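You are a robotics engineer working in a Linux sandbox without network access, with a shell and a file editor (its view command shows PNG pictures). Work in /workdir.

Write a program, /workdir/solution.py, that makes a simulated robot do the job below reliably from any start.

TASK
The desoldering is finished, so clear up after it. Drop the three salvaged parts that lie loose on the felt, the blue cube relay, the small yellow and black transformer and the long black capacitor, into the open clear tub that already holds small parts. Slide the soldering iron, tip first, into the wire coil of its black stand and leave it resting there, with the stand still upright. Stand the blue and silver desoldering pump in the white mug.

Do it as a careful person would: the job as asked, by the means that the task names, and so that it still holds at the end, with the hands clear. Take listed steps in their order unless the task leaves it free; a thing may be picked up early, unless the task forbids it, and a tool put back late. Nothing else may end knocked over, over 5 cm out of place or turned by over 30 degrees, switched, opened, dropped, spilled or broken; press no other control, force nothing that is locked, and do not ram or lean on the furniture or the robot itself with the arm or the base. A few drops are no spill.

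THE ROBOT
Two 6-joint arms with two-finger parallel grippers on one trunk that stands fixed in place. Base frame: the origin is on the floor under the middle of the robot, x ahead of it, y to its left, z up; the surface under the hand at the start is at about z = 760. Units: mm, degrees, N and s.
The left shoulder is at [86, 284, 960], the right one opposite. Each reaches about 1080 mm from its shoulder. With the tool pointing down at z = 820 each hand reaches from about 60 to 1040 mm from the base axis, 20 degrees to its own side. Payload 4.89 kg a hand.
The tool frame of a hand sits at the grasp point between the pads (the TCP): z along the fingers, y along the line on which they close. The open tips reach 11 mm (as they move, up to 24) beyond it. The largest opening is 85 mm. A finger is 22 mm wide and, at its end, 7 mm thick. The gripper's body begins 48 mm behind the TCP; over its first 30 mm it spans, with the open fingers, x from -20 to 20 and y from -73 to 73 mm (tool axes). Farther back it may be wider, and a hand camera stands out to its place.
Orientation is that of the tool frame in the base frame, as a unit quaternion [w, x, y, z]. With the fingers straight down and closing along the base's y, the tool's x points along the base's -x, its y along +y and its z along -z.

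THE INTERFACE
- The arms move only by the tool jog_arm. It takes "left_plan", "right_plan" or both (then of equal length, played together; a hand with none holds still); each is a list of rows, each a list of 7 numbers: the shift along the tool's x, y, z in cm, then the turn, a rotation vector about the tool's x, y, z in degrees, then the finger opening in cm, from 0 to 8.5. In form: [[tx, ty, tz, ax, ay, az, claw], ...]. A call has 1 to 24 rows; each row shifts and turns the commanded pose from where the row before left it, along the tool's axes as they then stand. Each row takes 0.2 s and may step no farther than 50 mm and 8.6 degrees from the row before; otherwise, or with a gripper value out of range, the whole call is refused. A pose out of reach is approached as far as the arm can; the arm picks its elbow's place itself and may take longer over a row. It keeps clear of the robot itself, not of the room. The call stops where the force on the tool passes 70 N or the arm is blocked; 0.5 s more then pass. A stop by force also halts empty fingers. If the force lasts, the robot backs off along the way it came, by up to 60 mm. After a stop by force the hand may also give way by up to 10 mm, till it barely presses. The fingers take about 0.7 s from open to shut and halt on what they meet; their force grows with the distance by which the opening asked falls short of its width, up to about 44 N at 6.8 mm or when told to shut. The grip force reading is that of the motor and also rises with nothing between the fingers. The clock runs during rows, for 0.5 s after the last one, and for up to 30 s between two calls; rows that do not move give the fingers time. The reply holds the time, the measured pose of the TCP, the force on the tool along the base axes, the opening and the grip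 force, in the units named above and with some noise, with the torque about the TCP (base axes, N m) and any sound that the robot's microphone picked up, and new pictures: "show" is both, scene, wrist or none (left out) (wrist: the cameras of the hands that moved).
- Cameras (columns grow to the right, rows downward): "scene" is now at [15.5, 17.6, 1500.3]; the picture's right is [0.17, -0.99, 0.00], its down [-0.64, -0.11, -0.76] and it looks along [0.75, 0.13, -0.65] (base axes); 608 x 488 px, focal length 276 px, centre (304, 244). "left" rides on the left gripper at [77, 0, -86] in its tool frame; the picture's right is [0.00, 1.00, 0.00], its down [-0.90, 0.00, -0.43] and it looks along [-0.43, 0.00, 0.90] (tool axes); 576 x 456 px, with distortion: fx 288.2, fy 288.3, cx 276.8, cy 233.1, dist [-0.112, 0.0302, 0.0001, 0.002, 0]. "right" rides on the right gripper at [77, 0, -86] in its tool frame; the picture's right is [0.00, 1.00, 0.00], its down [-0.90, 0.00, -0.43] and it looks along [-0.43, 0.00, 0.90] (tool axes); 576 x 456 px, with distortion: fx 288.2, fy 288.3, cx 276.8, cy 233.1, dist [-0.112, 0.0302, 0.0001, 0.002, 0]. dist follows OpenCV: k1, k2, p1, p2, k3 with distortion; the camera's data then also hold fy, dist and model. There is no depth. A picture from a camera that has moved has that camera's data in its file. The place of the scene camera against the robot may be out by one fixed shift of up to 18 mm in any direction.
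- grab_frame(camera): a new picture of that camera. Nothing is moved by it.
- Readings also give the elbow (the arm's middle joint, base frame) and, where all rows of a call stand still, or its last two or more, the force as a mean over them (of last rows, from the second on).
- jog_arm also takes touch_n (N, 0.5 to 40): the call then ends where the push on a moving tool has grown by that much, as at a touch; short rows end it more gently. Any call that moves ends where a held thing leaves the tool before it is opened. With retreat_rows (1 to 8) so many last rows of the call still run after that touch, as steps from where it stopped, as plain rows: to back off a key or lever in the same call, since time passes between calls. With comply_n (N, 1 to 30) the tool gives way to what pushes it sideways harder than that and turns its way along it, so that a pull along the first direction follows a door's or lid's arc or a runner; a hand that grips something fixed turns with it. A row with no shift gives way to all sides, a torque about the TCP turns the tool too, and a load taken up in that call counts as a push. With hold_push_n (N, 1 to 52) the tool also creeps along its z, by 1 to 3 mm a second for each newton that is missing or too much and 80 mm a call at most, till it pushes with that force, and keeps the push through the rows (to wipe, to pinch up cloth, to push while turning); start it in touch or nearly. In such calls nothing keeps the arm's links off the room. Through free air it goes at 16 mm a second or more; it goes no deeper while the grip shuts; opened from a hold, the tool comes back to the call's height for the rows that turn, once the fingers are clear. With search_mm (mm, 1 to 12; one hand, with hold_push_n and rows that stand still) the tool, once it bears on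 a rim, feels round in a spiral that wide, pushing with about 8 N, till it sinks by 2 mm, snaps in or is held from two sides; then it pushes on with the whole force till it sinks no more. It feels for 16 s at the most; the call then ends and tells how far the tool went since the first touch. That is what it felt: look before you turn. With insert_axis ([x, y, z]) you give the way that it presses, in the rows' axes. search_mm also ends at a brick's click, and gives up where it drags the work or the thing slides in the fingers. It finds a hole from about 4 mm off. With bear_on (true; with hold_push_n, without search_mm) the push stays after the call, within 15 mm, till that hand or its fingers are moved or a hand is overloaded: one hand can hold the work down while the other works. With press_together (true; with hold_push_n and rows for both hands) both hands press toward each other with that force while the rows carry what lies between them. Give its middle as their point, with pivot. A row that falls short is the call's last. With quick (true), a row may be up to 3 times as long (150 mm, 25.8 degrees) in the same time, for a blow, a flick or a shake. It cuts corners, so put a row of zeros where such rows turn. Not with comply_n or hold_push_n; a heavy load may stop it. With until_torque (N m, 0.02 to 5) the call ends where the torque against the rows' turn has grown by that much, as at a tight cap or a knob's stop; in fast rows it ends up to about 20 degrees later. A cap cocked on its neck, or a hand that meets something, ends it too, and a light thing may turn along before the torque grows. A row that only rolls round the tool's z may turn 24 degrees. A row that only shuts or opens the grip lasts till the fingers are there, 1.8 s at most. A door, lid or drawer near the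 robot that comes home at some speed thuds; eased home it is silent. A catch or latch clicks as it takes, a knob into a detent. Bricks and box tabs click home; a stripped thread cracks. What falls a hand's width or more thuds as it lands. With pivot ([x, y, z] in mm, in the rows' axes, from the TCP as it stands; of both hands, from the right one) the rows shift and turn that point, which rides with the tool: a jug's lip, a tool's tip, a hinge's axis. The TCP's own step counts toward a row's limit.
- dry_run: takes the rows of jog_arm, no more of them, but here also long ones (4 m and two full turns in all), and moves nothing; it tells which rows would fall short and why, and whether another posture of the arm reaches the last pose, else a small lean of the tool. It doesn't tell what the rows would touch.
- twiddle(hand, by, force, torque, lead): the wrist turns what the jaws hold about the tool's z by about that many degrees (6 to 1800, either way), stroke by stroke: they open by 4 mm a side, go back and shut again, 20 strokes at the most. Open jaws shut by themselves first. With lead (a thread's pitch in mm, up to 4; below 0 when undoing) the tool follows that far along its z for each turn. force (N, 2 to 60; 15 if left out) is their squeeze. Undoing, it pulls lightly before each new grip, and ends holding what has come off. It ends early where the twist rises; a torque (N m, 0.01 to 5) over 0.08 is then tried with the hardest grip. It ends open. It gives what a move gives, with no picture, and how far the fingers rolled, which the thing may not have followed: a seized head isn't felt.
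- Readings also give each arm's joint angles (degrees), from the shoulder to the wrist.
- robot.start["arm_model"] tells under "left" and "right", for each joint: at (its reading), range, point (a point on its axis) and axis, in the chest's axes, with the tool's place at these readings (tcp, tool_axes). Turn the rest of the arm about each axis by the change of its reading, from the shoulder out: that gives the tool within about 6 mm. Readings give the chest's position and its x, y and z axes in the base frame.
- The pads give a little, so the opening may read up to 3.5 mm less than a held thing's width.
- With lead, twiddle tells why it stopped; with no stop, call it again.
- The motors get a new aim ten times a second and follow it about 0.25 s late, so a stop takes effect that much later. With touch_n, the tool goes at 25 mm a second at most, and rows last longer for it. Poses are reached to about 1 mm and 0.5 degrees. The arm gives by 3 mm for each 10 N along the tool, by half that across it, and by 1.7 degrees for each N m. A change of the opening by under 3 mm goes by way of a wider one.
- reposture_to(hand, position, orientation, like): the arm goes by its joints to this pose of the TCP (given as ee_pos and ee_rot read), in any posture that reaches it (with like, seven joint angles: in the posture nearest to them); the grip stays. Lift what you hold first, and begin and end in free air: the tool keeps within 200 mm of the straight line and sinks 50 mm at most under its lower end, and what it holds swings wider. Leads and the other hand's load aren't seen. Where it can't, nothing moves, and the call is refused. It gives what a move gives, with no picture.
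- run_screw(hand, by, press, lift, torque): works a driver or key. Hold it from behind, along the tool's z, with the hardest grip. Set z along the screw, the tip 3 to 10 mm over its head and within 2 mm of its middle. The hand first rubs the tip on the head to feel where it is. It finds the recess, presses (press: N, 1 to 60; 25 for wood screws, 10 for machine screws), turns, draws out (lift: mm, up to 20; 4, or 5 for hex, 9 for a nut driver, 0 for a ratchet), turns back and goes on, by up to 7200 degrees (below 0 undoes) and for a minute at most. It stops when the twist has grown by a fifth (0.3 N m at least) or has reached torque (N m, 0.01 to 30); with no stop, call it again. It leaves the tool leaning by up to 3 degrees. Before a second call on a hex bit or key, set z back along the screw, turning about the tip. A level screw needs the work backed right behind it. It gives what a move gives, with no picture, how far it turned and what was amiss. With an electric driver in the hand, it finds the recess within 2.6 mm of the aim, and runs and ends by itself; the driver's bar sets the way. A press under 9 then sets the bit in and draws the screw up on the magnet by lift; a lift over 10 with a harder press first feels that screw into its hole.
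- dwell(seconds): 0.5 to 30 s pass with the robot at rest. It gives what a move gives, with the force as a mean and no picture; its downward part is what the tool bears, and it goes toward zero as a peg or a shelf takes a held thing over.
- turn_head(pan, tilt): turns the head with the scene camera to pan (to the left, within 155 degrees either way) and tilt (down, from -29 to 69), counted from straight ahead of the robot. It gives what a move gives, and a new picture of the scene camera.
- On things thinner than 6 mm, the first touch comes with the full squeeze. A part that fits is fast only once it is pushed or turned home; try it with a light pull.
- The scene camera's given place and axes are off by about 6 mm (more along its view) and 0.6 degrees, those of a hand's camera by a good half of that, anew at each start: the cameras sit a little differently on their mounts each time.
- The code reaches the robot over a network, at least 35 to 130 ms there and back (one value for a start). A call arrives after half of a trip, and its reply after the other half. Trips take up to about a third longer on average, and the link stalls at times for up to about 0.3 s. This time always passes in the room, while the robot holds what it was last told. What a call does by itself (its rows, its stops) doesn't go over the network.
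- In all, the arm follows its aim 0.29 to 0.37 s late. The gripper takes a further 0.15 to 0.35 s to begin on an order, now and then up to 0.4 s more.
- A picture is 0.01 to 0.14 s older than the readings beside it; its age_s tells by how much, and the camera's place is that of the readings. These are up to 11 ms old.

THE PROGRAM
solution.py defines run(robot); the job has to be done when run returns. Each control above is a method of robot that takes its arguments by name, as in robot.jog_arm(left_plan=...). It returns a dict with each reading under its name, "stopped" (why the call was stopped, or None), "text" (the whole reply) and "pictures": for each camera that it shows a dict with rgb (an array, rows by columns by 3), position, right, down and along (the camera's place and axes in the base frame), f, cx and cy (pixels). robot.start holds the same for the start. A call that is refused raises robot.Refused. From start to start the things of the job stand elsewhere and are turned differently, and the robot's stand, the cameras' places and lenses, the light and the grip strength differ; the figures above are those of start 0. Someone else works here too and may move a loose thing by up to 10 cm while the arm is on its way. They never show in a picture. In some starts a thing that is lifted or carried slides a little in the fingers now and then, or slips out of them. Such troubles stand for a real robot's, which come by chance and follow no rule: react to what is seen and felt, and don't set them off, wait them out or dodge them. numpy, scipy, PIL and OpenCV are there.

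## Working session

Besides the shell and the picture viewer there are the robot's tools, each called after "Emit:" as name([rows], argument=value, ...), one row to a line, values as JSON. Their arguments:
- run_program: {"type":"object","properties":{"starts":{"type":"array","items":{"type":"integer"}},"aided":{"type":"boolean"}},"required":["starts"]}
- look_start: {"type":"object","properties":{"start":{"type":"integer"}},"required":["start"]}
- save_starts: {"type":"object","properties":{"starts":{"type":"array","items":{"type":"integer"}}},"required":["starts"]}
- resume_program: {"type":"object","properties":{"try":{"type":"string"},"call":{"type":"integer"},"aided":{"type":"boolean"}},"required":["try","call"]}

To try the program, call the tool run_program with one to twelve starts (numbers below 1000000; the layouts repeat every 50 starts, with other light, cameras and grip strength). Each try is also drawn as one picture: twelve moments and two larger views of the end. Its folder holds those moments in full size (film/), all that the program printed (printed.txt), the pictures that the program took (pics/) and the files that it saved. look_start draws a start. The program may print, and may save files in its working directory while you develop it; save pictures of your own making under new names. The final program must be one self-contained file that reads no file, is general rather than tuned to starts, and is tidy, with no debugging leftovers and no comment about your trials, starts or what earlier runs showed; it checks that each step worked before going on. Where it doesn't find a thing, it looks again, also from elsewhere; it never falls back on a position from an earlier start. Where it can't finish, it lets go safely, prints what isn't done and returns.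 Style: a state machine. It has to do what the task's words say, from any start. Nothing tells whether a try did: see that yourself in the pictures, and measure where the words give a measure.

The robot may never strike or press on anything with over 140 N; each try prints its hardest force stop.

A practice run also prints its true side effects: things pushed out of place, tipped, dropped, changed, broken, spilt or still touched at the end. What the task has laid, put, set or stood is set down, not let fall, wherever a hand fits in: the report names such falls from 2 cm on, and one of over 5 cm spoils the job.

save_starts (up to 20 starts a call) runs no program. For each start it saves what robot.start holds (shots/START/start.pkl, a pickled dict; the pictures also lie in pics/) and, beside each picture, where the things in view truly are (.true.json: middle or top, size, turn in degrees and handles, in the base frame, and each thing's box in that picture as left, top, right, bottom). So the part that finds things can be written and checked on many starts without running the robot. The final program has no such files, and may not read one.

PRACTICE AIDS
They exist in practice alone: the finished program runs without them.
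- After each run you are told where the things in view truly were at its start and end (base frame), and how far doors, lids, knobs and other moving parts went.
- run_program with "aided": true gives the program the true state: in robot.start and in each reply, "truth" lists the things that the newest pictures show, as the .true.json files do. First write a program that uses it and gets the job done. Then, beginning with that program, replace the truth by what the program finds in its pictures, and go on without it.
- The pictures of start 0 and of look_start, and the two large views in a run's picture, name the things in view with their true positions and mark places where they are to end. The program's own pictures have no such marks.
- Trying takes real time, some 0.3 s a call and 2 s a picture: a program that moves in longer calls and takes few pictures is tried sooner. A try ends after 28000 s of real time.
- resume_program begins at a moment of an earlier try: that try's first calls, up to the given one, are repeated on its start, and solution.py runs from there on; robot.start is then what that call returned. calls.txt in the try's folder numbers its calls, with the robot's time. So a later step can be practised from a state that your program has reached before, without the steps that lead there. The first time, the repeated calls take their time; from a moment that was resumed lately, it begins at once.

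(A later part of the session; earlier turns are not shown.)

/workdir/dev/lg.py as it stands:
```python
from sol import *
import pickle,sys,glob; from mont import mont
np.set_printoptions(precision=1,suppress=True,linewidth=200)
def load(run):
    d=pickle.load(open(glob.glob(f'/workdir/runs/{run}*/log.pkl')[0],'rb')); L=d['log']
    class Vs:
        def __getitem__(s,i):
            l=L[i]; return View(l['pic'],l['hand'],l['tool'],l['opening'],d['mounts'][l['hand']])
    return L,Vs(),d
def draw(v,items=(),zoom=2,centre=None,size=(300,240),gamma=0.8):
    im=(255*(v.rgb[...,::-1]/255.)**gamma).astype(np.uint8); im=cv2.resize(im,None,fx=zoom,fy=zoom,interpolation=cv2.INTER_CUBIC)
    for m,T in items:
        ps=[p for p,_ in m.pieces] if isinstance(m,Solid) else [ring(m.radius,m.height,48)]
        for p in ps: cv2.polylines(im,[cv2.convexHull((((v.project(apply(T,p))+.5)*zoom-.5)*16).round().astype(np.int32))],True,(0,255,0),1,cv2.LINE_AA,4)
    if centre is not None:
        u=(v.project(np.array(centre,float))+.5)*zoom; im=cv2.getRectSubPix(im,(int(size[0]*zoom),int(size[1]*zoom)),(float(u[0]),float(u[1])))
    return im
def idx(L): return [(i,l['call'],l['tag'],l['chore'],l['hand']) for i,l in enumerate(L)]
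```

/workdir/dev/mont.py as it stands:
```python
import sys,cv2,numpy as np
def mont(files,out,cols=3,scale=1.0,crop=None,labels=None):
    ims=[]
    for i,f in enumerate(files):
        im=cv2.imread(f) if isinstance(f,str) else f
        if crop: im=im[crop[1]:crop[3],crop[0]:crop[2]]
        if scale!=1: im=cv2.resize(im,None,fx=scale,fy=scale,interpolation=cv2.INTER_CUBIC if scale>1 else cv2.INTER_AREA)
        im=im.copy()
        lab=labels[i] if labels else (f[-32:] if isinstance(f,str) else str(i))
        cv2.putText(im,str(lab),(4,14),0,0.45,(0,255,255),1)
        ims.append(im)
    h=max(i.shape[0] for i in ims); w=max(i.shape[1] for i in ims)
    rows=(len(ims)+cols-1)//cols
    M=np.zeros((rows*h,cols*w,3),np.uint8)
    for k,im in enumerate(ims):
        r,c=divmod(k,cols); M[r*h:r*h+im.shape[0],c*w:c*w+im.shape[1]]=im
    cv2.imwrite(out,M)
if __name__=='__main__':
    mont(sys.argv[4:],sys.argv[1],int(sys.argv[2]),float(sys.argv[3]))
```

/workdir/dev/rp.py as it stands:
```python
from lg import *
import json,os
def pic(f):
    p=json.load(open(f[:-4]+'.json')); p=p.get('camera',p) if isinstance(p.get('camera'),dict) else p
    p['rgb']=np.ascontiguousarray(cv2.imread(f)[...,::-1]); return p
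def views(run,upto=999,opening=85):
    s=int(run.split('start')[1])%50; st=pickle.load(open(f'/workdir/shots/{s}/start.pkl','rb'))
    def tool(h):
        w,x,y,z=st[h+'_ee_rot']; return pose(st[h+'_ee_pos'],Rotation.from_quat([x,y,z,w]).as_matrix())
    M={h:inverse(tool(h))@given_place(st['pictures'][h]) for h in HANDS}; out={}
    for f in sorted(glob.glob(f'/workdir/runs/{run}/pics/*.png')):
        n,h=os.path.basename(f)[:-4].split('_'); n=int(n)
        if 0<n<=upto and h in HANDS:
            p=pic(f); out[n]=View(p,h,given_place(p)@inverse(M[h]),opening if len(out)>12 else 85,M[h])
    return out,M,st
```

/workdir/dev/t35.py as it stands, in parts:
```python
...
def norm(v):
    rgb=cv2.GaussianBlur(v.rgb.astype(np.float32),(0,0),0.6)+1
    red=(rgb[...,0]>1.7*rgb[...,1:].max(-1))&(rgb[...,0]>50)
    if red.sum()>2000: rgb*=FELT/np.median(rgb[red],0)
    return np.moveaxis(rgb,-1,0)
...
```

View /workdir/view/a.png

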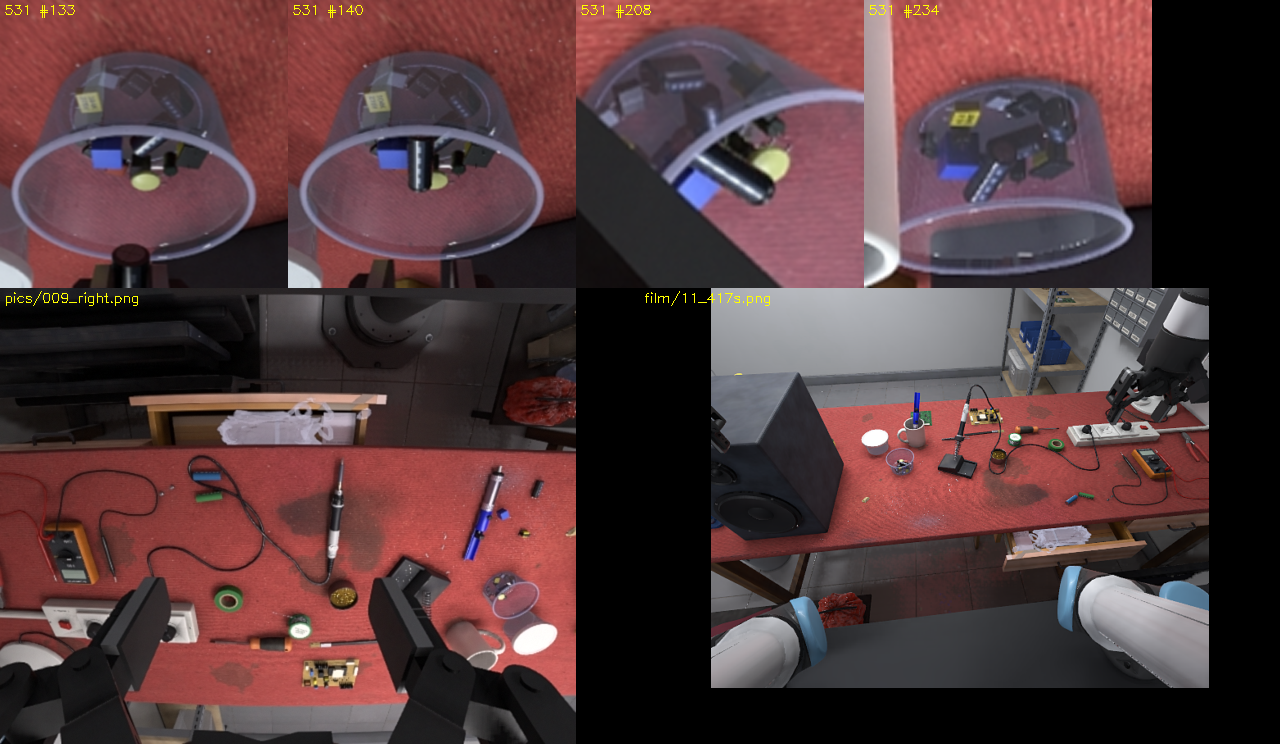

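Emit:
run_program(starts=[538,539,540,542,543,544,545,546,548,549])

```text
start 538: the program ran to its end; ended at 395 s after 193 calls; force stops 0; side effects: none; picture: runs/072_start538/film.png
truly, at the start (base frame, mm): small yellow transformer middle [620.0, 130.0, 768.0], turned -90.0 degrees; clear parts tub middle [707.0, 109.0, 788.0], turned 21.0 degrees; blue relay middle [677.0, 283.0, 767.0], turned -137.0 degrees; long black capacitor middle [520.0, 120.0, 766.0], turned -90.0 degrees; soldering iron middle [575.0, -352.0, 771.0], turned 2.0 degrees; iron stand coil top [746.0, -77.0, 803.0], turned -117.0 degrees; blue desoldering pump middle [579.0, 21.0, 770.0], turned -1.0 degrees; mug middle [874.0, 98.0, 807.0], turned 7.0 degrees; soldering iron stand middle [749.0, -92.0, 818.0], turned -117.0 degrees; black speaker cabinet middle [661.0, 478.0, 945.0], turned -90.0 degrees; desoldering pump release button middle [574.0, 21.0, 784.0], slid to -0.0 (shut 0.0, open 3.0); rosin lump middle [618.0, 250.0, 764.0], turned -90.0 degrees; soldering iron heat dial middle [632.0, -350.0, 780.0], turned to 150.0 degrees (shut 0.0, open 250.0); desoldering pump plunger middle [615.0, 20.0, 774.0], slid to 45.0 (shut 0.0, open 48.0)
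truly, at the end (base frame, mm): small yellow transformer middle [709.0, 138.0, 774.0], turned 163.0 degrees; clear parts tub middle [707.0, 109.0, 788.0], turned 21.0 degrees; blue relay middle [718.0, 94.0, 771.0], turned -176.0 degrees; long black capacitor middle [697.0, 102.0, 776.0], turned -38.0 degrees; soldering iron middle [813.0, -111.0, 894.0], turned -27.0 degrees; iron stand coil top [746.0, -77.0, 803.0], turned -117.0 degrees; blue desoldering pump middle [878.0, 87.0, 856.0], turned -20.0 degrees; mug middle [874.0, 98.0, 807.0], turned 7.0 degrees; soldering iron stand middle [750.0, -92.0, 818.0], turned -117.0 degrees; black speaker cabinet middle [661.0, 478.0, 945.0], turned -90.0 degrees; penlight battery middle [500.0, -520.0, 767.0], turned -90.0 degrees
truly, parts that move: desoldering pump release button slides from 0 (shut) to 3 (open) mm: -0 at the start, -0 to -0 on the way, -0 at the end; soldering iron heat dial turns from 0 (shut) to 250 (open) degrees: 150 at the start, 150 to 150 on the way, 150 at the end; desoldering pump plunger slides from 0 (shut) to 48 (open) mm: 45 at the start, 45 to 45 on the way, 45 at the end; brass wool slides from 0 (shut) to 14 (open) mm: -0 at the start, -0 to -0 on the way, -0 at the end; tweezers leg turns from 0 (shut) to 5 (open) degrees: -0 at the start, -0 to -0 on the way, -0 at the end; left bench drawer slides from 0 (shut) to 320 (open) mm: 92 at the start, 92 to 92 on the way, 92 at the end

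start 539: the program ran to its end; ended at 420 s after 201 calls; force stops 0; side effects: none; picture: runs/072_start539/film.png
truly, at the start (base frame, mm): small yellow transformer middle [670.0, 180.0, 768.0], turned -90.0 degrees; clear parts tub middle [768.0, 269.0, 788.0], turned -160.0 degrees; blue relay middle [700.0, 125.0, 767.0], turned -108.0 degrees; long black capacitor middle [570.0, 170.0, 766.0], turned -90.0 degrees; soldering iron middle [580.0, -132.0, 771.0], turned 120.0 degrees; iron stand coil top [796.0, -27.0, 803.0], turned -117.0 degrees; blue desoldering pump middle [629.0, 71.0, 770.0], turned -1.0 degrees; mug middle [934.0, 116.0, 807.0], turned 176.0 degrees; soldering iron stand middle [799.0, -42.0, 818.0], turned -117.0 degrees; soldering iron heat dial middle [551.0, -82.0, 780.0], turned to 150.0 degrees (shut 0.0, open 250.0); black speaker cabinet middle [711.0, 527.0, 945.0], turned -90.0 degrees; desoldering pump release button middle [624.0, 71.0, 784.0], slid to -0.0 (shut 0.0, open 3.0); rosin lump middle [668.0, 300.0, 764.0], turned -90.0 degrees; desoldering pump plunger middle [665.0, 70.0, 774.0], slid to 45.0 (shut 0.0, open 48.0); soldering iron cord middle [656.0, -288.0, 767.0]; red film capacitor middle [737.0, 269.0, 767.0], turned -90.0 degrees
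truly, at the end (base frame, mm): small yellow transformer middle [767.0, 272.0, 779.0], turned -110.0 degrees; clear parts tub middle [768.0, 270.0, 788.0], turned -160.0 degrees; blue relay middle [773.0, 288.0, 775.0], turned -117.0 degrees; long black capacitor middle [773.0, 241.0, 770.0], turned 99.0 degrees; soldering iron middle [864.0, -61.0, 895.0], turned -27.0 degrees; iron stand coil top [796.0, -27.0, 803.0], turned -117.0 degrees; blue desoldering pump middle [975.0, 123.0, 856.0], turned 26.0 degrees; mug middle [934.0, 116.0, 807.0], turned 176.0 degrees; soldering iron stand middle [799.0, -42.0, 818.0], turned -117.0 degrees; black speaker cabinet middle [711.0, 527.0, 945.0], turned -90.0 degrees
truly, parts that move: soldering iron heat dial turns from 0 (shut) to 250 (open) degrees: 150 at the start, 150 to 150 on the way, 150 at the end; desoldering pump release button slides from 0 (shut) to 3 (open) mm: -0 at the start, -0 to -0 on the way, -0 at the end; desoldering pump plunger slides from 0 (shut) to 48 (open) mm: 45 at the start, 45 to 45 on the way, 45 at the end; brass wool slides from 0 (shut) to 14 (open) mm: -0 at the start, -0 to -0 on the way, -0 at the end; tweezers leg turns from 0 (shut) to 5 (open) degrees: -0 at the start, -0 to -0 on the way, -0 at the end

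start 540: the program ran to its end; ended at 439 s after 201 calls; force stops 0; side effects: none; picture: runs/072_start540/film.png
truly, at the start (base frame, mm): small yellow transformer middle [570.0, 230.0, 768.0], turned -90.0 degrees; clear parts tub middle [650.0, 221.0, 788.0], turned 93.0 degrees; blue relay middle [537.0, 310.0, 767.0], turned 97.0 degrees; long black capacitor middle [470.0, 220.0, 766.0], turned -90.0 degrees; soldering iron middle [508.0, -126.0, 771.0], turned -97.0 degrees; iron stand coil top [696.0, 23.0, 803.0], turned -117.0 degrees; blue desoldering pump middle [529.0, 121.0, 770.0], turned -1.0 degrees; mug middle [865.0, 199.0, 807.0], turned -162.0 degrees; soldering iron stand middle [699.0, 8.0, 818.0], turned -117.0 degrees; black speaker cabinet middle [611.0, 577.0, 945.0], turned -90.0 degrees; soldering iron heat dial middle [500.0, -183.0, 781.0], turned to 150.0 degrees (shut 0.0, open 250.0); desoldering pump release button middle [524.0, 121.0, 784.0], slid to -0.0 (shut 0.0, open 3.0); brass wool middle [715.0, -150.0, 781.0], slid to -0.0 (shut 0.0, open 14.0); desoldering pump plunger middle [565.0, 120.0, 774.0], slid to 45.0 (shut 0.0, open 48.0); brass wool tip cleaner middle [715.0, -150.0, 775.0], turned -90.0 degrees; black capacitor middle [635.0, 197.0, 770.0], turned -141.0 degrees
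truly, at the end (base frame, mm): small yellow transformer middle [622.0, 229.0, 772.0], turned -14.0 degrees; clear parts tub middle [650.0, 221.0, 788.0], turned 93.0 degrees; blue relay middle [666.0, 232.0, 771.0], turned 16.0 degrees; long black capacitor middle [647.0, 209.0, 776.0], turned -67.0 degrees; soldering iron middle [762.0, -10.0, 894.0], turned -26.0 degrees; iron stand coil top [694.0, 24.0, 803.0], turned -116.0 degrees; blue desoldering pump middle [902.0, 218.0, 856.0], turned 32.0 degrees; mug middle [865.0, 199.0, 807.0], turned -162.0 degrees; soldering iron stand middle [697.0, 9.0, 818.0], turned -116.0 degrees; black speaker cabinet middle [611.0, 577.0, 945.0], turned -90.0 degrees; penlight battery middle [450.0, -420.0, 767.0], turned -90.0 degrees; penlight battery middle [490.0, -420.0, 767.0], turned -82.0 degrees; cartridge fuse middle [478.0, -501.0, 763.0], turned -60.0 degrees
truly, parts that move: soldering iron heat dial turns from 0 (shut) to 250 (open) degrees: 150 at the start, 150 to 150 on the way, 150 at the end; desoldering pump release button slides from 0 (shut) to 3 (open) mm: -0 at the start, -0 to -0 on the way, -0 at the end; brass wool slides from 0 (shut) to 14 (open) mm: -0 at the start, -0 to -0 on the way, -0 at the end; desoldering pump plunger slides from 0 (shut) to 48 (open) mm: 45 at the start, 45 to 45 on the way, 45 at the end; tweezers leg turns from 0 (shut) to 5 (open) degrees: -0 at the start, -0 to -0 on the way, -0 at the end; left bench drawer slides from 0 (shut) to 320 (open) mm: 92 at the start, 92 to 92 on the way, 92 at the end

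start 542: the program ran to its end; ended at 449 s after 201 calls; force stops 0; side effects: none; picture: runs/072_start542/film.png
truly, at the start (base frame, mm): small yellow transformer middle [670.0, 180.0, 768.0], turned -90.0 degrees; clear parts tub middle [799.0, 262.0, 788.0], turned -50.0 degrees; blue relay middle [619.0, 164.0, 767.0], turned -90.0 degrees; long black capacitor middle [570.0, 170.0, 766.0], turned -90.0 degrees; soldering iron middle [577.0, -86.0, 771.0], turned -33.0 degrees; iron stand coil top [796.0, -27.0, 803.0], turned -117.0 degrees; blue desoldering pump middle [629.0, 71.0, 770.0], turned -1.0 degrees; mug middle [871.0, 120.0, 807.0], turned -90.0 degrees; soldering iron stand middle [799.0, -42.0, 818.0], turned -117.0 degrees; black speaker cabinet middle [711.0, 528.0, 945.0], turned -90.0 degrees; soldering iron heat dial middle [625.0, -117.0, 781.0], turned to 150.0 degrees (shut 0.0, open 250.0); rosin lump middle [668.0, 300.0, 764.0], turned -90.0 degrees
truly, at the end (base frame, mm): small yellow transformer middle [812.0, 278.0, 786.0], turned -126.0 degrees; clear parts tub middle [801.0, 264.0, 788.0], turned -51.0 degrees; blue relay middle [821.0, 284.0, 774.0], turned 135.0 degrees; long black capacitor middle [781.0, 269.0, 772.0], turned 48.0 degrees; soldering iron middle [864.0, -61.0, 895.0], turned -27.0 degrees; iron stand coil top [795.0, -27.0, 803.0], turned -117.0 degrees; blue desoldering pump middle [881.0, 160.0, 856.0], turned 71.0 degrees; mug middle [871.0, 120.0, 807.0], turned -89.0 degrees; soldering iron stand middle [799.0, -42.0, 818.0], turned -117.0 degrees; black speaker cabinet middle [711.0, 528.0, 945.0], turned -90.0 degrees
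truly, parts that move: soldering iron heat dial turns from 0 (shut) to 250 (open) degrees: 150 at the start, 150 to 150 on the way, 150 at the end; desoldering pump plunger slides from 0 (shut) to 48 (open) mm: 45 at the start, 45 to 45 on the way, 45 at the end; desoldering pump release button slides from 0 (shut) to 3 (open) mm: -0 at the start, -0 to -0 on the way, -0 at the end; brass wool slides from 0 (shut) to 14 (open) mm: -0 at the start, -0 to -0 on the way, -0 at the end; tweezers leg turns from 0 (shut) to 5 (open) degrees: -0 at the start, -0 to -0 on the way, -0 at the end

start 543: the program ran to its end; ended at 454 s after 208 calls; force stops 0; side effects: none; picture: runs/072_start543/film.png
truly, at the start (base frame, mm): small yellow transformer middle [670.0, 230.0, 768.0], turned -90.0 degrees; clear parts tub middle [775.0, 318.0, 788.0], turned 107.0 degrees; blue relay middle [639.0, 196.0, 767.0], turned 78.0 degrees; long black capacitor middle [570.0, 220.0, 766.0], turned -90.0 degrees; soldering iron middle [654.0, -127.0, 771.0], turned -98.0 degrees; iron stand coil top [796.0, 23.0, 803.0], turned -117.0 degrees; blue desoldering pump middle [629.0, 121.0, 770.0], turned -1.0 degrees; mug middle [955.0, 183.0, 807.0], turned 33.0 degrees; soldering iron stand middle [799.0, 8.0, 818.0], turned -117.0 degrees; black speaker cabinet middle [711.0, 577.0, 945.0], turned -90.0 degrees; rosin lump middle [668.0, 350.0, 764.0], turned -90.0 degrees; pale yellow disc capacitor middle [764.0, 337.0, 776.0], turned 127.0 degrees; dark purple capacitor middle [766.0, 317.0, 770.0], turned 157.0 degrees; black capacitor middle [766.0, 291.0, 770.0], turned -127.0 degrees; red film capacitor middle [777.0, 348.0, 767.0], turned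 177.0 degrees; black transistor middle [783.0, 291.0, 766.0], turned 158.0 degrees
truly, at the end (base frame, mm): small yellow transformer middle [783.0, 309.0, 770.0], turned 168.0 degrees; clear parts tub middle [774.0, 318.0, 788.0], turned 107.0 degrees; blue relay middle [784.0, 336.0, 775.0], turned 63.0 degrees; long black capacitor middle [769.0, 316.0, 781.0], turned 167.0 degrees; soldering iron middle [862.0, -11.0, 894.0], turned -27.0 degrees; iron stand coil top [795.0, 24.0, 803.0], turned -117.0 degrees; blue desoldering pump middle [951.0, 194.0, 856.0], turned 54.0 degrees; mug middle [955.0, 183.0, 807.0], turned 33.0 degrees; soldering iron stand middle [799.0, 8.0, 818.0], turned -117.0 degrees; black speaker cabinet middle [711.0, 577.0, 945.0], turned -90.0 degrees
truly, parts that move: soldering iron heat dial turns from 0 (shut) to 250 (open) degrees: 150 at the start, 150 to 150 on the way, 150 at the end; desoldering pump plunger slides from 0 (shut) to 48 (open) mm: 45 at the start, 45 to 45 on the way, 45 at the end; desoldering pump release button slides from 0 (shut) to 3 (open) mm: -0 at the start, -0 to -0 on the way, -0 at the end; brass wool slides from 0 (shut) to 14 (open) mm: -0 at the start, -0 to -0 on the way, -0 at the end; tweezers leg turns from 0 (shut) to 5 (open) degrees: -0 at the start, -0 to -0 on the way, -0 at the end; left bench drawer slides from 0 (shut) to 320 (open) mm: 92 at the start, 92 to 92 on the way, 92 at the end
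align: the pump is not in line with the mug

start 544: the program ran to its end; ended at 418 s after 210 calls; force stops 0; side effects: none; picture: runs/072_start544/film.png
truly, at the start (base frame, mm): small yellow transformer middle [620.0, 230.0, 768.0], turned -90.0 degrees; clear parts tub middle [739.0, 305.0, 788.0], turned -131.0 degrees; blue relay middle [487.0, 308.0, 767.0], turned 22.0 degrees; long black capacitor middle [520.0, 220.0, 766.0], turned -90.0 degrees; soldering iron middle [537.0, -178.0, 771.0], turned -133.0 degrees; iron stand coil top [746.0, 23.0, 803.0], turned -117.0 degrees; blue desoldering pump middle [579.0, 121.0, 770.0], turned -1.0 degrees; mug middle [894.0, 172.0, 807.0], turned -10.0 degrees; soldering iron stand middle [749.0, 8.0, 818.0], turned -117.0 degrees; black speaker cabinet middle [661.0, 578.0, 945.0], turned -90.0 degrees; rosin lump middle [618.0, 350.0, 764.0], turned -90.0 degrees; desoldering pump release button middle [574.0, 121.0, 784.0], slid to -0.0 (shut 0.0, open 3.0); desoldering pump plunger middle [615.0, 120.0, 774.0], slid to 45.0 (shut 0.0, open 48.0); soldering iron heat dial middle [498.0, -220.0, 780.0], turned to 150.0 degrees (shut 0.0, open 250.0); pale yellow disc capacitor middle [729.0, 286.0, 776.0], turned -111.0 degrees; dark purple capacitor middle [744.0, 298.0, 770.0], turned -81.0 degrees
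truly, at the end (base frame, mm): small yellow transformer middle [730.0, 310.0, 775.0], turned -109.0 degrees; clear parts tub middle [742.0, 303.0, 788.0], turned -134.0 degrees; blue relay middle [746.0, 325.0, 774.0], turned 63.0 degrees; long black capacitor middle [748.0, 304.0, 776.0], turned -45.0 degrees; soldering iron middle [813.0, -13.0, 895.0], turned -30.0 degrees; iron stand coil top [746.0, 23.0, 803.0], turned -117.0 degrees; blue desoldering pump middle [887.0, 196.0, 856.0], turned 63.0 degrees; mug middle [894.0, 172.0, 807.0], turned -10.0 degrees; soldering iron stand middle [750.0, 8.0, 818.0], turned -117.0 degrees; black speaker cabinet middle [661.0, 578.0, 945.0], turned -90.0 degrees; penlight battery middle [500.0, -420.0, 767.0], turned -90.0 degrees; penlight battery middle [540.0, -420.0, 767.0], turned -82.0 degrees
truly, parts that move: desoldering pump release button slides from 0 (shut) to 3 (open) mm: -0 at the start, -0 to -0 on the way, -0 at the end; desoldering pump plunger slides from 0 (shut) to 48 (open) mm: 45 at the start, 45 to 45 on the way, 45 at the end; soldering iron heat dial turns from 0 (shut) to 250 (open) degrees: 150 at the start, 150 to 150 on the way, 150 at the end; brass wool slides from 0 (shut) to 14 (open) mm: -0 at the start, -0 to -0 on the way, -0 at the end; tweezers leg turns from 0 (shut) to 5 (open) degrees: -0 at the start, -0 to -0 on the way, -0 at the end; left bench drawer slides from 0 (shut) to 320 (open) mm: 92 at the start, 92 to 92 on the way, 92 at the end
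grasp: the iron did not come up

start 545: the program ran to its end; ended at 494 s after 232 calls; force stops 0; side effects: none; picture: runs/072_start545/film.png
truly, at the start (base frame, mm): small yellow transformer middle [570.0, 230.0, 768.0], turned -90.0 degrees; clear parts tub middle [664.0, 250.0, 788.0], turned -100.0 degrees; blue relay middle [614.0, 368.0, 767.0], turned 142.0 degrees; long black capacitor middle [470.0, 220.0, 766.0], turned -90.0 degrees; soldering iron middle [517.0, -152.0, 771.0], turned -119.0 degrees; iron stand coil top [696.0, 23.0, 803.0], turned -117.0 degrees; blue desoldering pump middle [529.0, 121.0, 770.0], turned -1.0 degrees; mug middle [837.0, 188.0, 807.0], turned 70.0 degrees; soldering iron stand middle [699.0, 8.0, 818.0], turned -117.0 degrees; black speaker cabinet middle [611.0, 578.0, 945.0], turned -90.0 degrees; soldering iron heat dial middle [490.0, -202.0, 781.0], turned to 150.0 degrees (shut 0.0, open 250.0); desoldering pump release button middle [524.0, 121.0, 784.0], slid to -0.0 (shut 0.0, open 3.0); desoldering pump plunger middle [565.0, 120.0, 774.0], slid to 45.0 (shut 0.0, open 48.0); rosin lump middle [568.0, 350.0, 764.0], turned -90.0 degrees; brass wool middle [715.0, -150.0, 781.0], slid to -0.0 (shut 0.0, open 14.0); brass wool tip cleaner middle [715.0, -150.0, 775.0], turned -90.0 degrees
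truly, at the end (base frame, mm): small yellow transformer middle [657.0, 267.0, 774.0], turned -158.0 degrees; clear parts tub middle [664.0, 250.0, 788.0], turned -100.0 degrees; blue relay middle [687.0, 232.0, 772.0], turned -41.0 degrees; long black capacitor middle [647.0, 246.0, 772.0], turned -37.0 degrees; soldering iron middle [763.0, -11.0, 894.0], turned -28.0 degrees; iron stand coil top [696.0, 24.0, 803.0], turned -117.0 degrees; blue desoldering pump middle [849.0, 187.0, 856.0], turned 44.0 degrees; mug middle [837.0, 188.0, 807.0], turned 70.0 degrees; soldering iron stand middle [699.0, 8.0, 818.0], turned -117.0 degrees; black speaker cabinet middle [611.0, 578.0, 945.0], turned -90.0 degrees; penlight battery middle [450.0, -420.0, 767.0], turned -90.0 degrees; penlight battery middle [490.0, -420.0, 767.0], turned -82.0 degrees; cartridge fuse middle [479.0, -501.0, 763.0], turned -60.0 degrees
truly, parts that move: soldering iron heat dial turns from 0 (shut) to 250 (open) degrees: 150 at the start, 150 to 150 on the way, 150 at the end; desoldering pump release button slides from 0 (shut) to 3 (open) mm: -0 at the start, -0 to -0 on the way, -0 at the end; desoldering pump plunger slides from 0 (shut) to 48 (open) mm: 45 at the start, 45 to 45 on the way, 45 at the end; brass wool slides from 0 (shut) to 14 (open) mm: -0 at the start, -0 to -0 on the way, -0 at the end; tweezers leg turns from 0 (shut) to 5 (open) degrees: -0 at the start, -0 to -0 on the way, -0 at the end; left bench drawer slides from 0 (shut) to 320 (open) mm: 92 at the start, 92 to 92 on the way, 92 at the end
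grasp: the pump did not come up

start 546: the program ran to its end; ended at 461 s after 215 calls; force stops 0; side effects: none; picture: runs/072_start546/film.png
truly, at the start (base frame, mm): small yellow transformer middle [670.0, 180.0, 768.0], turned -90.0 degrees; clear parts tub middle [787.0, 271.0, 788.0], turned 135.0 degrees; blue relay middle [573.0, 109.0, 767.0], turned -135.0 degrees; long black capacitor middle [570.0, 170.0, 766.0], turned -90.0 degrees; soldering iron middle [581.0, -83.0, 771.0], turned 55.0 degrees; iron stand coil top [796.0, -27.0, 803.0], turned -117.0 degrees; blue desoldering pump middle [629.0, 71.0, 770.0], turned -1.0 degrees; mug middle [980.0, 123.0, 807.0], turned 94.0 degrees; soldering iron stand middle [799.0, -42.0, 818.0], turned -117.0 degrees; black speaker cabinet middle [711.0, 528.0, 945.0], turned -90.0 degrees; rosin lump middle [668.0, 300.0, 764.0], turned -90.0 degrees; soldering iron heat dial middle [614.0, -36.0, 780.0], turned to 150.0 degrees (shut 0.0, open 250.0); pale yellow disc capacitor middle [769.0, 283.0, 776.0], turned 155.0 degrees
truly, at the end (base frame, mm): small yellow transformer middle [803.0, 264.0, 770.0], turned 155.0 degrees; clear parts tub middle [786.0, 267.0, 788.0], turned 137.0 degrees; blue relay middle [799.0, 289.0, 773.0], turned -118.0 degrees; long black capacitor middle [791.0, 272.0, 779.0], turned -11.0 degrees; soldering iron middle [863.0, -61.0, 894.0], turned -27.0 degrees; iron stand coil top [796.0, -27.0, 803.0], turned -117.0 degrees; blue desoldering pump middle [1004.0, 112.0, 856.0], turned 15.0 degrees; mug middle [980.0, 123.0, 807.0], turned 95.0 degrees; soldering iron stand middle [799.0, -42.0, 818.0], turned -117.0 degrees; black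 speaker cabinet middle [711.0, 528.0, 945.0], turned -90.0 degrees
truly, parts that move: soldering iron heat dial turns from 0 (shut) to 250 (open) degrees: 150 at the start, 150 to 150 on the way, 150 at the end; desoldering pump plunger slides from 0 (shut) to 48 (open) mm: 45 at the start, 45 to 45 on the way, 45 at the end; desoldering pump release button slides from 0 (shut) to 3 (open) mm: -0 at the start, -0 to -0 on the way, -0 at the end; brass wool slides from 0 (shut) to 14 (open) mm: -0 at the start, -0 to -0 on the way, -0 at the end; tweezers leg turns from 0 (shut) to 5 (open) degrees: -0 at the start, -0 to -0 on the way, -0 at the end
grasp: the iron did not come up

start 548: the program ran to its end; ended at 452 s after 204 calls; force stops 0; side effects: none; picture: runs/072_start548/film.png
truly, at the start (base frame, mm): small yellow transformer middle [670.0, 180.0, 768.0], turned -90.0 degrees; clear parts tub middle [765.0, 158.0, 788.0], turned -96.0 degrees; blue relay middle [525.0, 290.0, 767.0], turned -132.0 degrees; long black capacitor middle [570.0, 170.0, 766.0], turned -90.0 degrees; soldering iron middle [550.0, -140.0, 771.0], turned -98.0 degrees; iron stand coil top [796.0, -27.0, 803.0], turned -117.0 degrees; blue desoldering pump middle [629.0, 71.0, 770.0], turned -1.0 degrees; mug middle [767.0, 312.0, 807.0], turned 100.0 degrees; soldering iron stand middle [799.0, -42.0, 818.0], turned -117.0 degrees; black speaker cabinet middle [711.0, 527.0, 945.0], turned -90.0 degrees; soldering iron heat dial middle [542.0, -197.0, 780.0], turned to 150.0 degrees (shut 0.0, open 250.0); desoldering pump release button middle [624.0, 71.0, 784.0], slid to -0.0 (shut 0.0, open 3.0); desoldering pump plunger middle [665.0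, 70.0, 774.0], slid to 45.0 (shut 0.0, open 48.0); rosin lump middle [668.0, 300.0, 764.0], turned -90.0 degrees; brass wool middle [815.0, -200.0, 781.0], slid to -0.0 (shut 0.0, open 14.0); repair note middle [500.0, -223.0, 693.0]
truly, at the end (base frame, mm): small yellow transformer middle [758.0, 176.0, 774.0], turned 179.0 degrees; clear parts tub middle [765.0, 158.0, 788.0], turned -96.0 degrees; blue relay middle [778.0, 158.0, 783.0], turned 1.0 degrees; long black capacitor middle [745.0, 153.0, 772.0], turned -59.0 degrees; soldering iron middle [864.0, -61.0, 894.0], turned -28.0 degrees; iron stand coil top [796.0, -27.0, 803.0], turned -117.0 degrees; blue desoldering pump middle [777.0, 318.0, 856.0], turned 74.0 degrees; mug middle [767.0, 312.0, 807.0], turned 100.0 degrees; soldering iron stand middle [800.0, -42.0, 818.0], turned -117.0 degrees; black speaker cabinet middle [711.0, 527.0, 945.0], turned -90.0 degrees
truly, parts that move: soldering iron heat dial turns from 0 (shut) to 250 (open) degrees: 150 at the start, 150 to 150 on the way, 150 at the end; desoldering pump release button slides from 0 (shut) to 3 (open) mm: -0 at the start, -0 to -0 on the way, -0 at the end; desoldering pump plunger slides from 0 (shut) to 48 (open) mm: 45 at the start, 45 to 45 on the way, 45 at the end; brass wool slides from 0 (shut) to 14 (open) mm: -0 at the start, -0 to -0 on the way, -0 at the end; left bench drawer slides from 0 (shut) to 320 (open) mm: 92 at the start, 92 to 92 on the way, 92 at the end; tweezers leg turns from 0 (shut) to 5 (open) degrees: -0 at the start, -0 to -0 on the way, -0 at the end

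start 549: the program ran to its end; ended at 456 s after 229 calls; force stops 0; side effects: none; picture: runs/072_start549/film.png
truly, at the start (base frame, mm): small yellow transformer middle [670.0, 180.0, 768.0], turned -90.0 degrees; clear parts tub middle [792.0, 264.0, 788.0], turned -75.0 degrees; blue relay middle [631.0, 138.0, 767.0], turned 35.0 degrees; long black capacitor middle [570.0, 170.0, 766.0], turned -90.0 degrees; soldering iron middle [554.0, -131.0, 771.0], turned 70.0 degrees; iron stand coil top [796.0, -27.0, 803.0], turned -117.0 degrees; blue desoldering pump middle [629.0, 71.0, 770.0], turned -6.0 degrees; mug middle [840.0, 108.0, 807.0], turned 169.0 degrees; soldering iron stand middle [799.0, -42.0, 818.0], turned -117.0 degrees; black speaker cabinet middle [711.0, 527.0, 945.0], turned -90.0 degrees; soldering iron heat dial middle [573.0, -77.0, 780.0], turned to 150.0 degrees (shut 0.0, open 250.0); rosin lump middle [668.0, 300.0, 764.0], turned -90.0 degrees; soldering iron cord middle [617.0, -257.0, 764.0]; small black capacitor middle [771.0, 267.0, 769.0], turned -80.0 degrees; black transistor middle [785.0, 291.0, 766.0], turned -25.0 degrees; black capacitor middle [802.0, 291.0, 770.0], turned 50.0 degrees
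truly, at the end (base frame, mm): small yellow transformer middle [772.0, 264.0, 770.0], turned -45.0 degrees; clear parts tub middle [791.0, 263.0, 788.0], turned -76.0 degrees; blue relay middle [798.0, 282.0, 777.0], turned 2.0 degrees; long black capacitor middle [781.0, 275.0, 780.0], turned -174.0 degrees; soldering iron middle [863.0, -61.0, 894.0], turned -26.0 degrees; iron stand coil top [796.0, -27.0, 803.0], turned -117.0 degrees; blue desoldering pump middle [882.0, 104.0, 856.0], turned -11.0 degrees; mug middle [840.0, 108.0, 807.0], turned 169.0 degrees; soldering iron stand middle [799.0, -42.0, 818.0], turned -117.0 degrees; black speaker cabinet middle [711.0, 527.0, 945.0], turned -90.0 degrees
truly, parts that move: soldering iron heat dial turns from 0 (shut) to 250 (open) degrees: 150 at the start, 150 to 150 on the way, 150 at the end; desoldering pump release button slides from 0 (shut) to 3 (open) mm: -0 at the start, -0 to -0 on the way, -0 at the end; desoldering pump plunger slides from 0 (shut) to 48 (open) mm: 45 at the start, 45 to 45 on the way, 45 at the end; brass wool slides from 0 (shut) to 14 (open) mm: -0 at the start, -0 to -0 on the way, -0 at the end; tweezers leg turns from 0 (shut) to 5 (open) degrees: -0 at the start, -0 to -0 on the way, -0 at the end
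grasp: the iron did not come up
carry: stopped in row 1 (right hand): the held thing left the tool; the commanded pose is now the measured one
```

```bash
cd /workdir; cmp solution.py dev/final_v4.py && echo same; grep -H . runs/{069,070,071,072}_*/printed.txt | cut -c6-140; cd dev; python - <<'E'
import glob,cv2,numpy as np
from mont import mont
runs=sorted(r for k in ('069','070','071','072') for r in glob.glob(f'/workdir/runs/{k}_*'))
ims=[];lab=[]
for r in runs:
    f=sorted(glob.glob(r+'/film/*.png')); a,b=cv2.imread(f[0]),cv2.imread(f[-1])
    def felt(x):
        x=x.astype(float); return (x[...,2]>1.45*x[...,1])&(x[...,2]>1.45*x[...,0])&(x[...,2]>70)
    m=cv2.morphologyEx(felt(b).astype(np.uint8),cv2.MORPH_OPEN,np.ones((5,5))); n,l,s,c=cv2.connectedComponentsWithStats(m); k=1+s[1:,4].argmax(); x,y,w,h=s[k,:4]
    g=cv2.cvtColor(b,cv2.COLOR_BGR2GRAY); o=np.dstack([g]*3)
    d=np.abs(a.astype(int)-b).max(2)>40
    o[d&felt(b)&~felt(a)]=(0,0,255); o[d&felt(a)&~felt(b)]=(0,255,0)
    x0=x+w-330 if w>330 else x
    ims.append(cv2.resize(o[y:y+150,x0:x0+330],None,fx=1.33,fy=1.33,interpolation=cv2.INTER_NEAREST)); lab.append(r[-3:])
mont(ims[:20],'../view/a.png',4,labels=lab[:20]); mont(ims[20:],'../view/b.png',4,labels=lab[20:])
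E
```

```text
same
069_start505/printed.txt:grasp: the pump did not come up
069_start511/printed.txt:grasp: the iron did not come up
069_start511/printed.txt:align: the pump is not in line with the mug
070_start514/printed.txt:grasp: the pump did not come up
070_start526/printed.txt:grasp: the iron is not in the hand
071_start528/printed.txt:grasp: the pump did not come up
071_start534/printed.txt:grasp: the iron is not in the hand
071_start534/printed.txt:align: the iron is not in line with the stand
072_start543/printed.txt:align: the pump is not in line with the mug
072_start544/printed.txt:grasp: the iron did not come up
072_start545/printed.txt:grasp: the pump did not come up
072_start546/printed.txt:grasp: the iron did not come up
072_start549/printed.txt:grasp: the iron did not come up
072_start549/printed.txt:carry: stopped in row 1 (right hand): the held thing left the tool; the commanded pose is now the measured one
```

View /workdir/view/b.png

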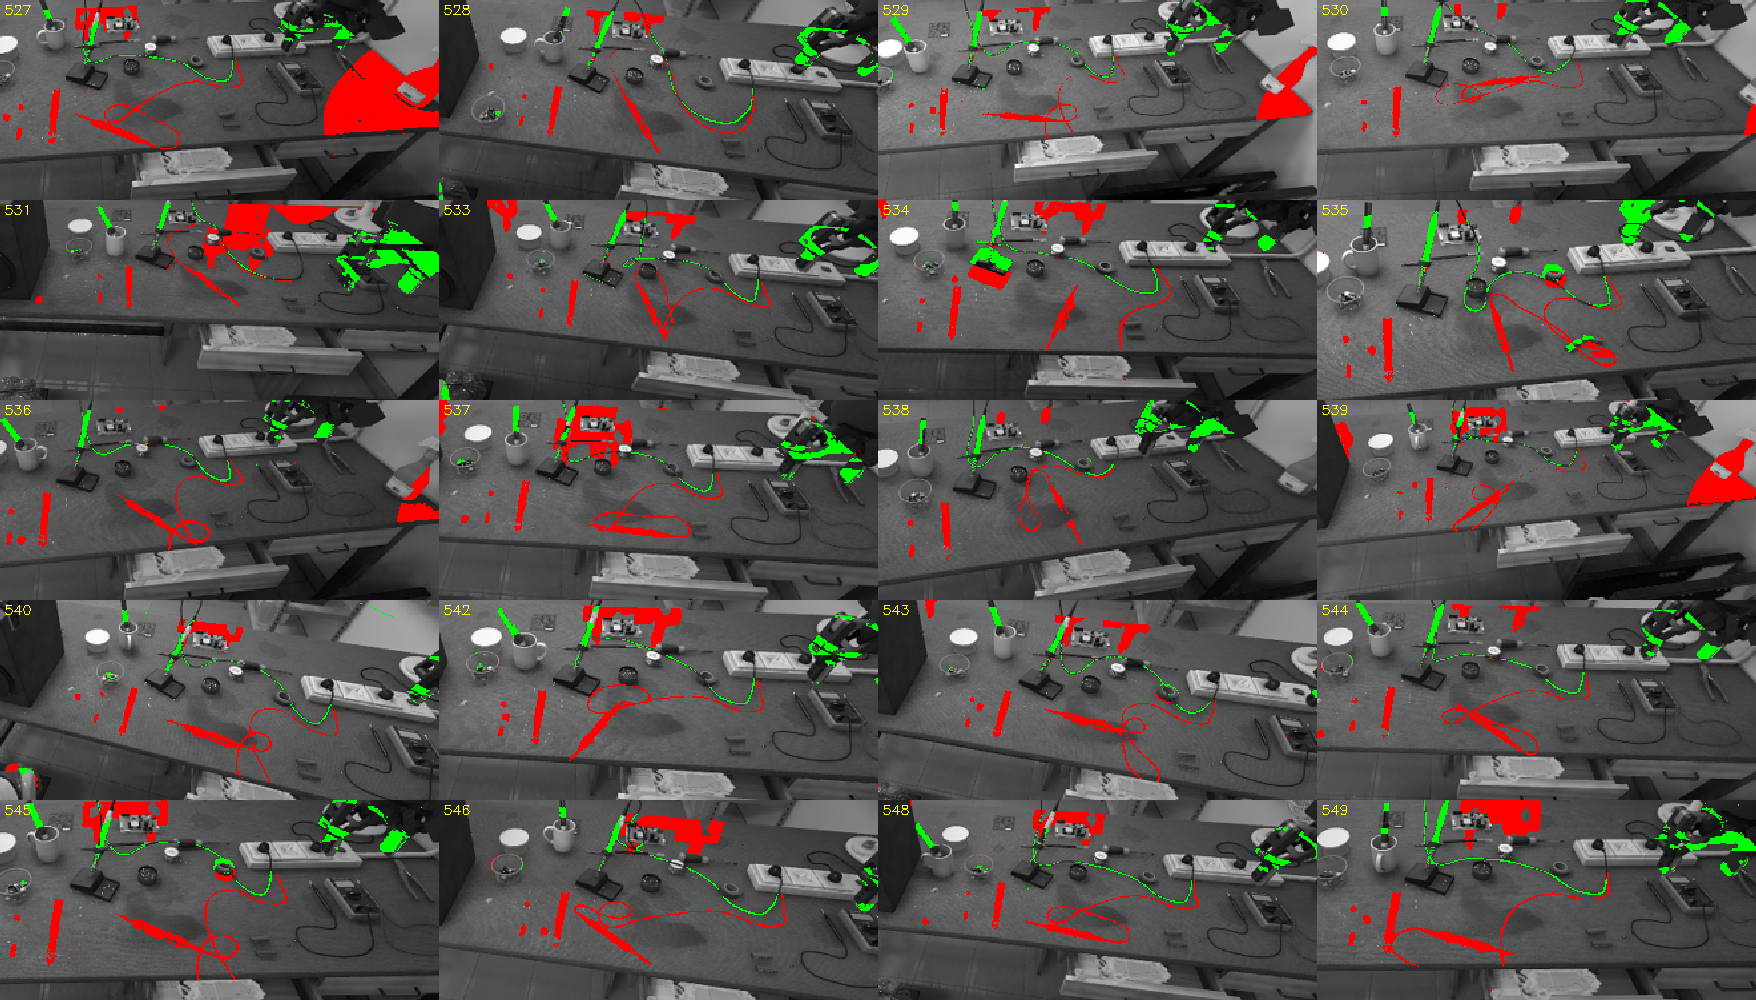

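View /workdir/view/a.png

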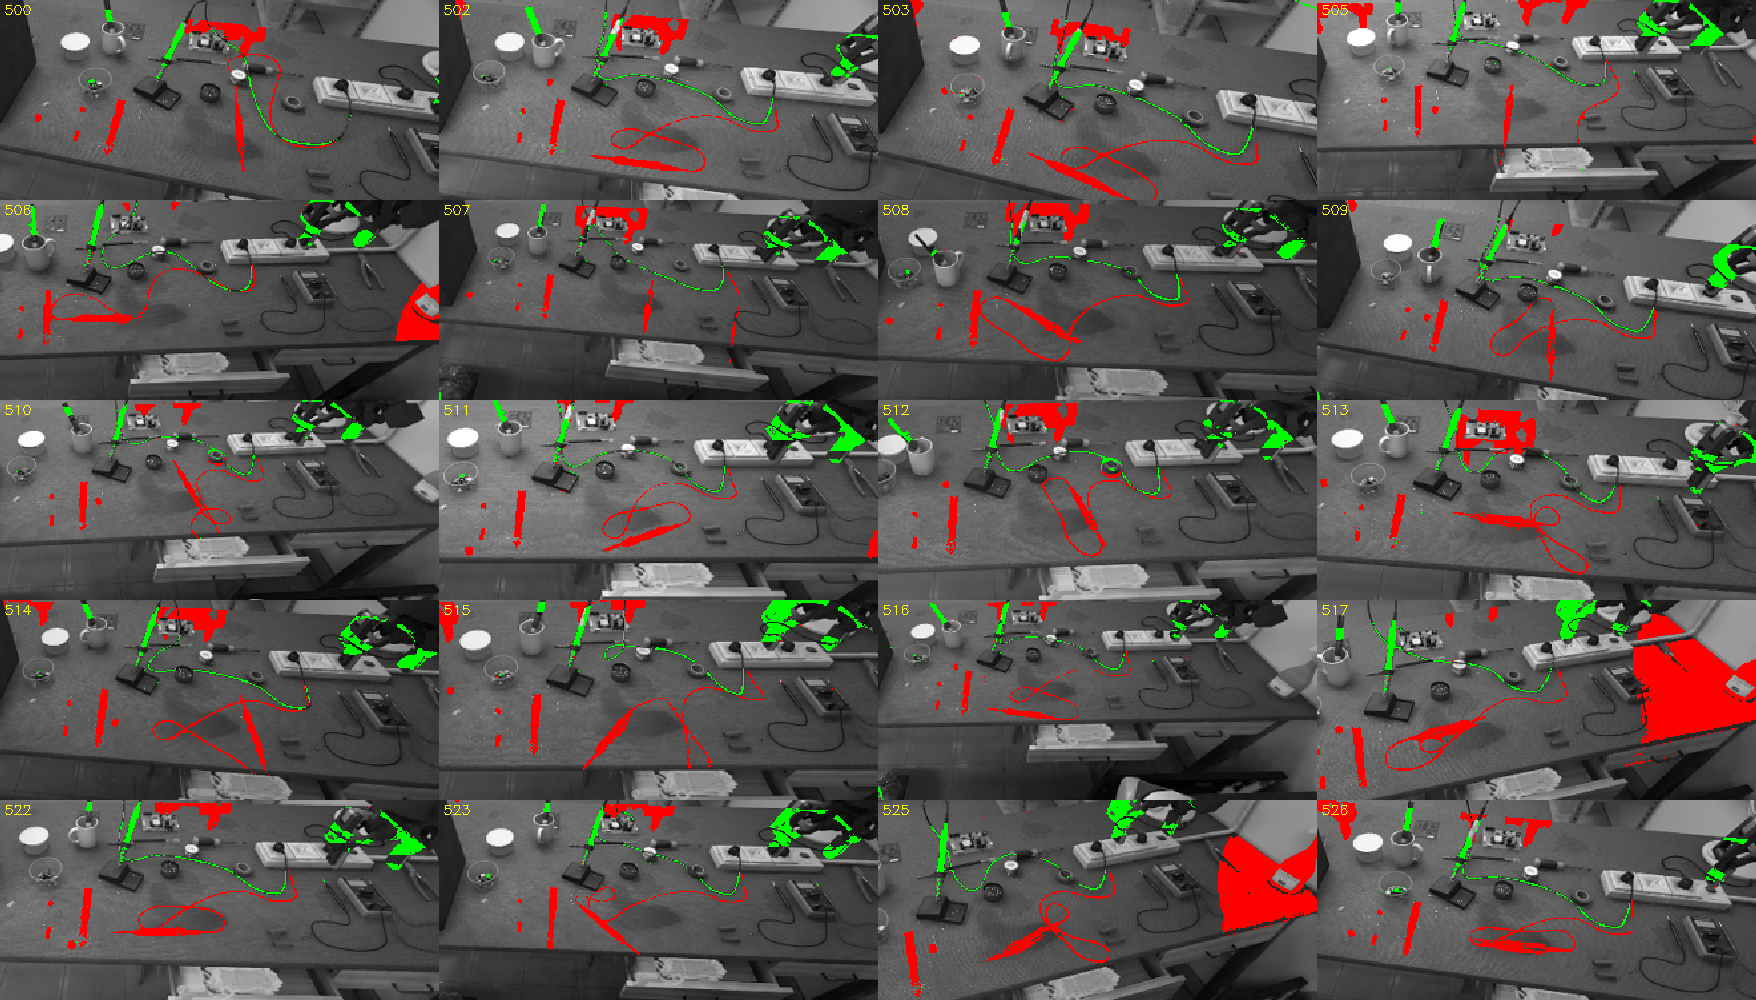

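```bash
cd /workdir/dev && python - <<'E'
from rp import *
def centre(im,cam,sc,off,near):
    x=im.astype(float); g=(x[...,1]>1.25*x[...,2])&(x[...,1]>1.15*x[...,0])&(x[...,1]>25)
    v,u=np.nonzero(g); u=(u+.5-off)/sc-.5; v=(v+.5)/sc-.5
    d=np.outer((u-cam['cx'])/cam['f'],cam['right'])+np.outer((v-cam['cy'])/cam['f'],cam['down'])+cam['along']
    P=np.array(cam['position'])+d*((770-cam['position'][2])/d[:,2])[:,None]
    P=P[np.linalg.norm(P[:,:2]-near,axis=1)<75]; return (np.percentile(P,3,axis=0)+np.percentile(P,97,axis=0))[:2]/2,len(P)
for r,st in (('069_start510',(749,-42)),('070_start512',(749,-42)),('071_start535',(699,-92)),('072_start543',(799,8)),('072_start545',(699,8)),('072_start544',(749,8))):
    cam=pic(f'/workdir/runs/{r}/pics/000_scene.png'); f=sorted(glob.glob(f'/workdir/runs/{r}/film/*.png')); a,b=cv2.imread(f[0]),cv2.imread(f[-1])
    H,W=cam['rgb'].shape[:2]; sc=a.shape[0]/H; off=(a.shape[1]-W*sc)/2; near=np.add(st,(10,-385))
    (p,n),(q,m)=centre(a,cam,sc,off,near),centre(b,cam,sc,off,near); print(r,p.round(),q.round(),n,m,round(np.linalg.norm(p-q)),'mm')
E
cd ../runs/072_start549/pics; ls *.png | awk -F_ '$1>140' | tr '\n' ' '; python /workdir/dev/mont.py /workdir/view/a.png 6 0.36 $(ls *.png | awk -F_ '$1>140' | head -30)
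```

```text
069_start510 [ 787. -466.] [ 792. -466.] 47 43 4 mm
070_start512 [ 785. -454.] [ 798. -453.] 88 68 13 mm
071_start535 [ 741. -498.] [ 757. -497.] 98 65 16 mm
072_start543 [ 830. -402.] [ 836. -405.] 91 76 6 mm
072_start545 [ 710. -385.] [ 733. -388.] 101 84 24 mm
072_start544 [ 782. -378.] [ 782. -379.] 81 68 1 mm
145_right.png 148_right.png 150_right.png 158_right.png 160_right.png 165_right.png 168_right.png 170_right.png 183_right.png 184_left.png 187_right.png 188_left.png 191_right.png 192_left.png 203_right.png 204_left.png 211_right.png 215_right.png 218_right.png 220_right.png 229_right.png 231_right.png 235_right.png 238_right.png 240_right.png 247_right.png 249_right.png 255_right.png 262_right.png 264_right.png 266_right.png 
```

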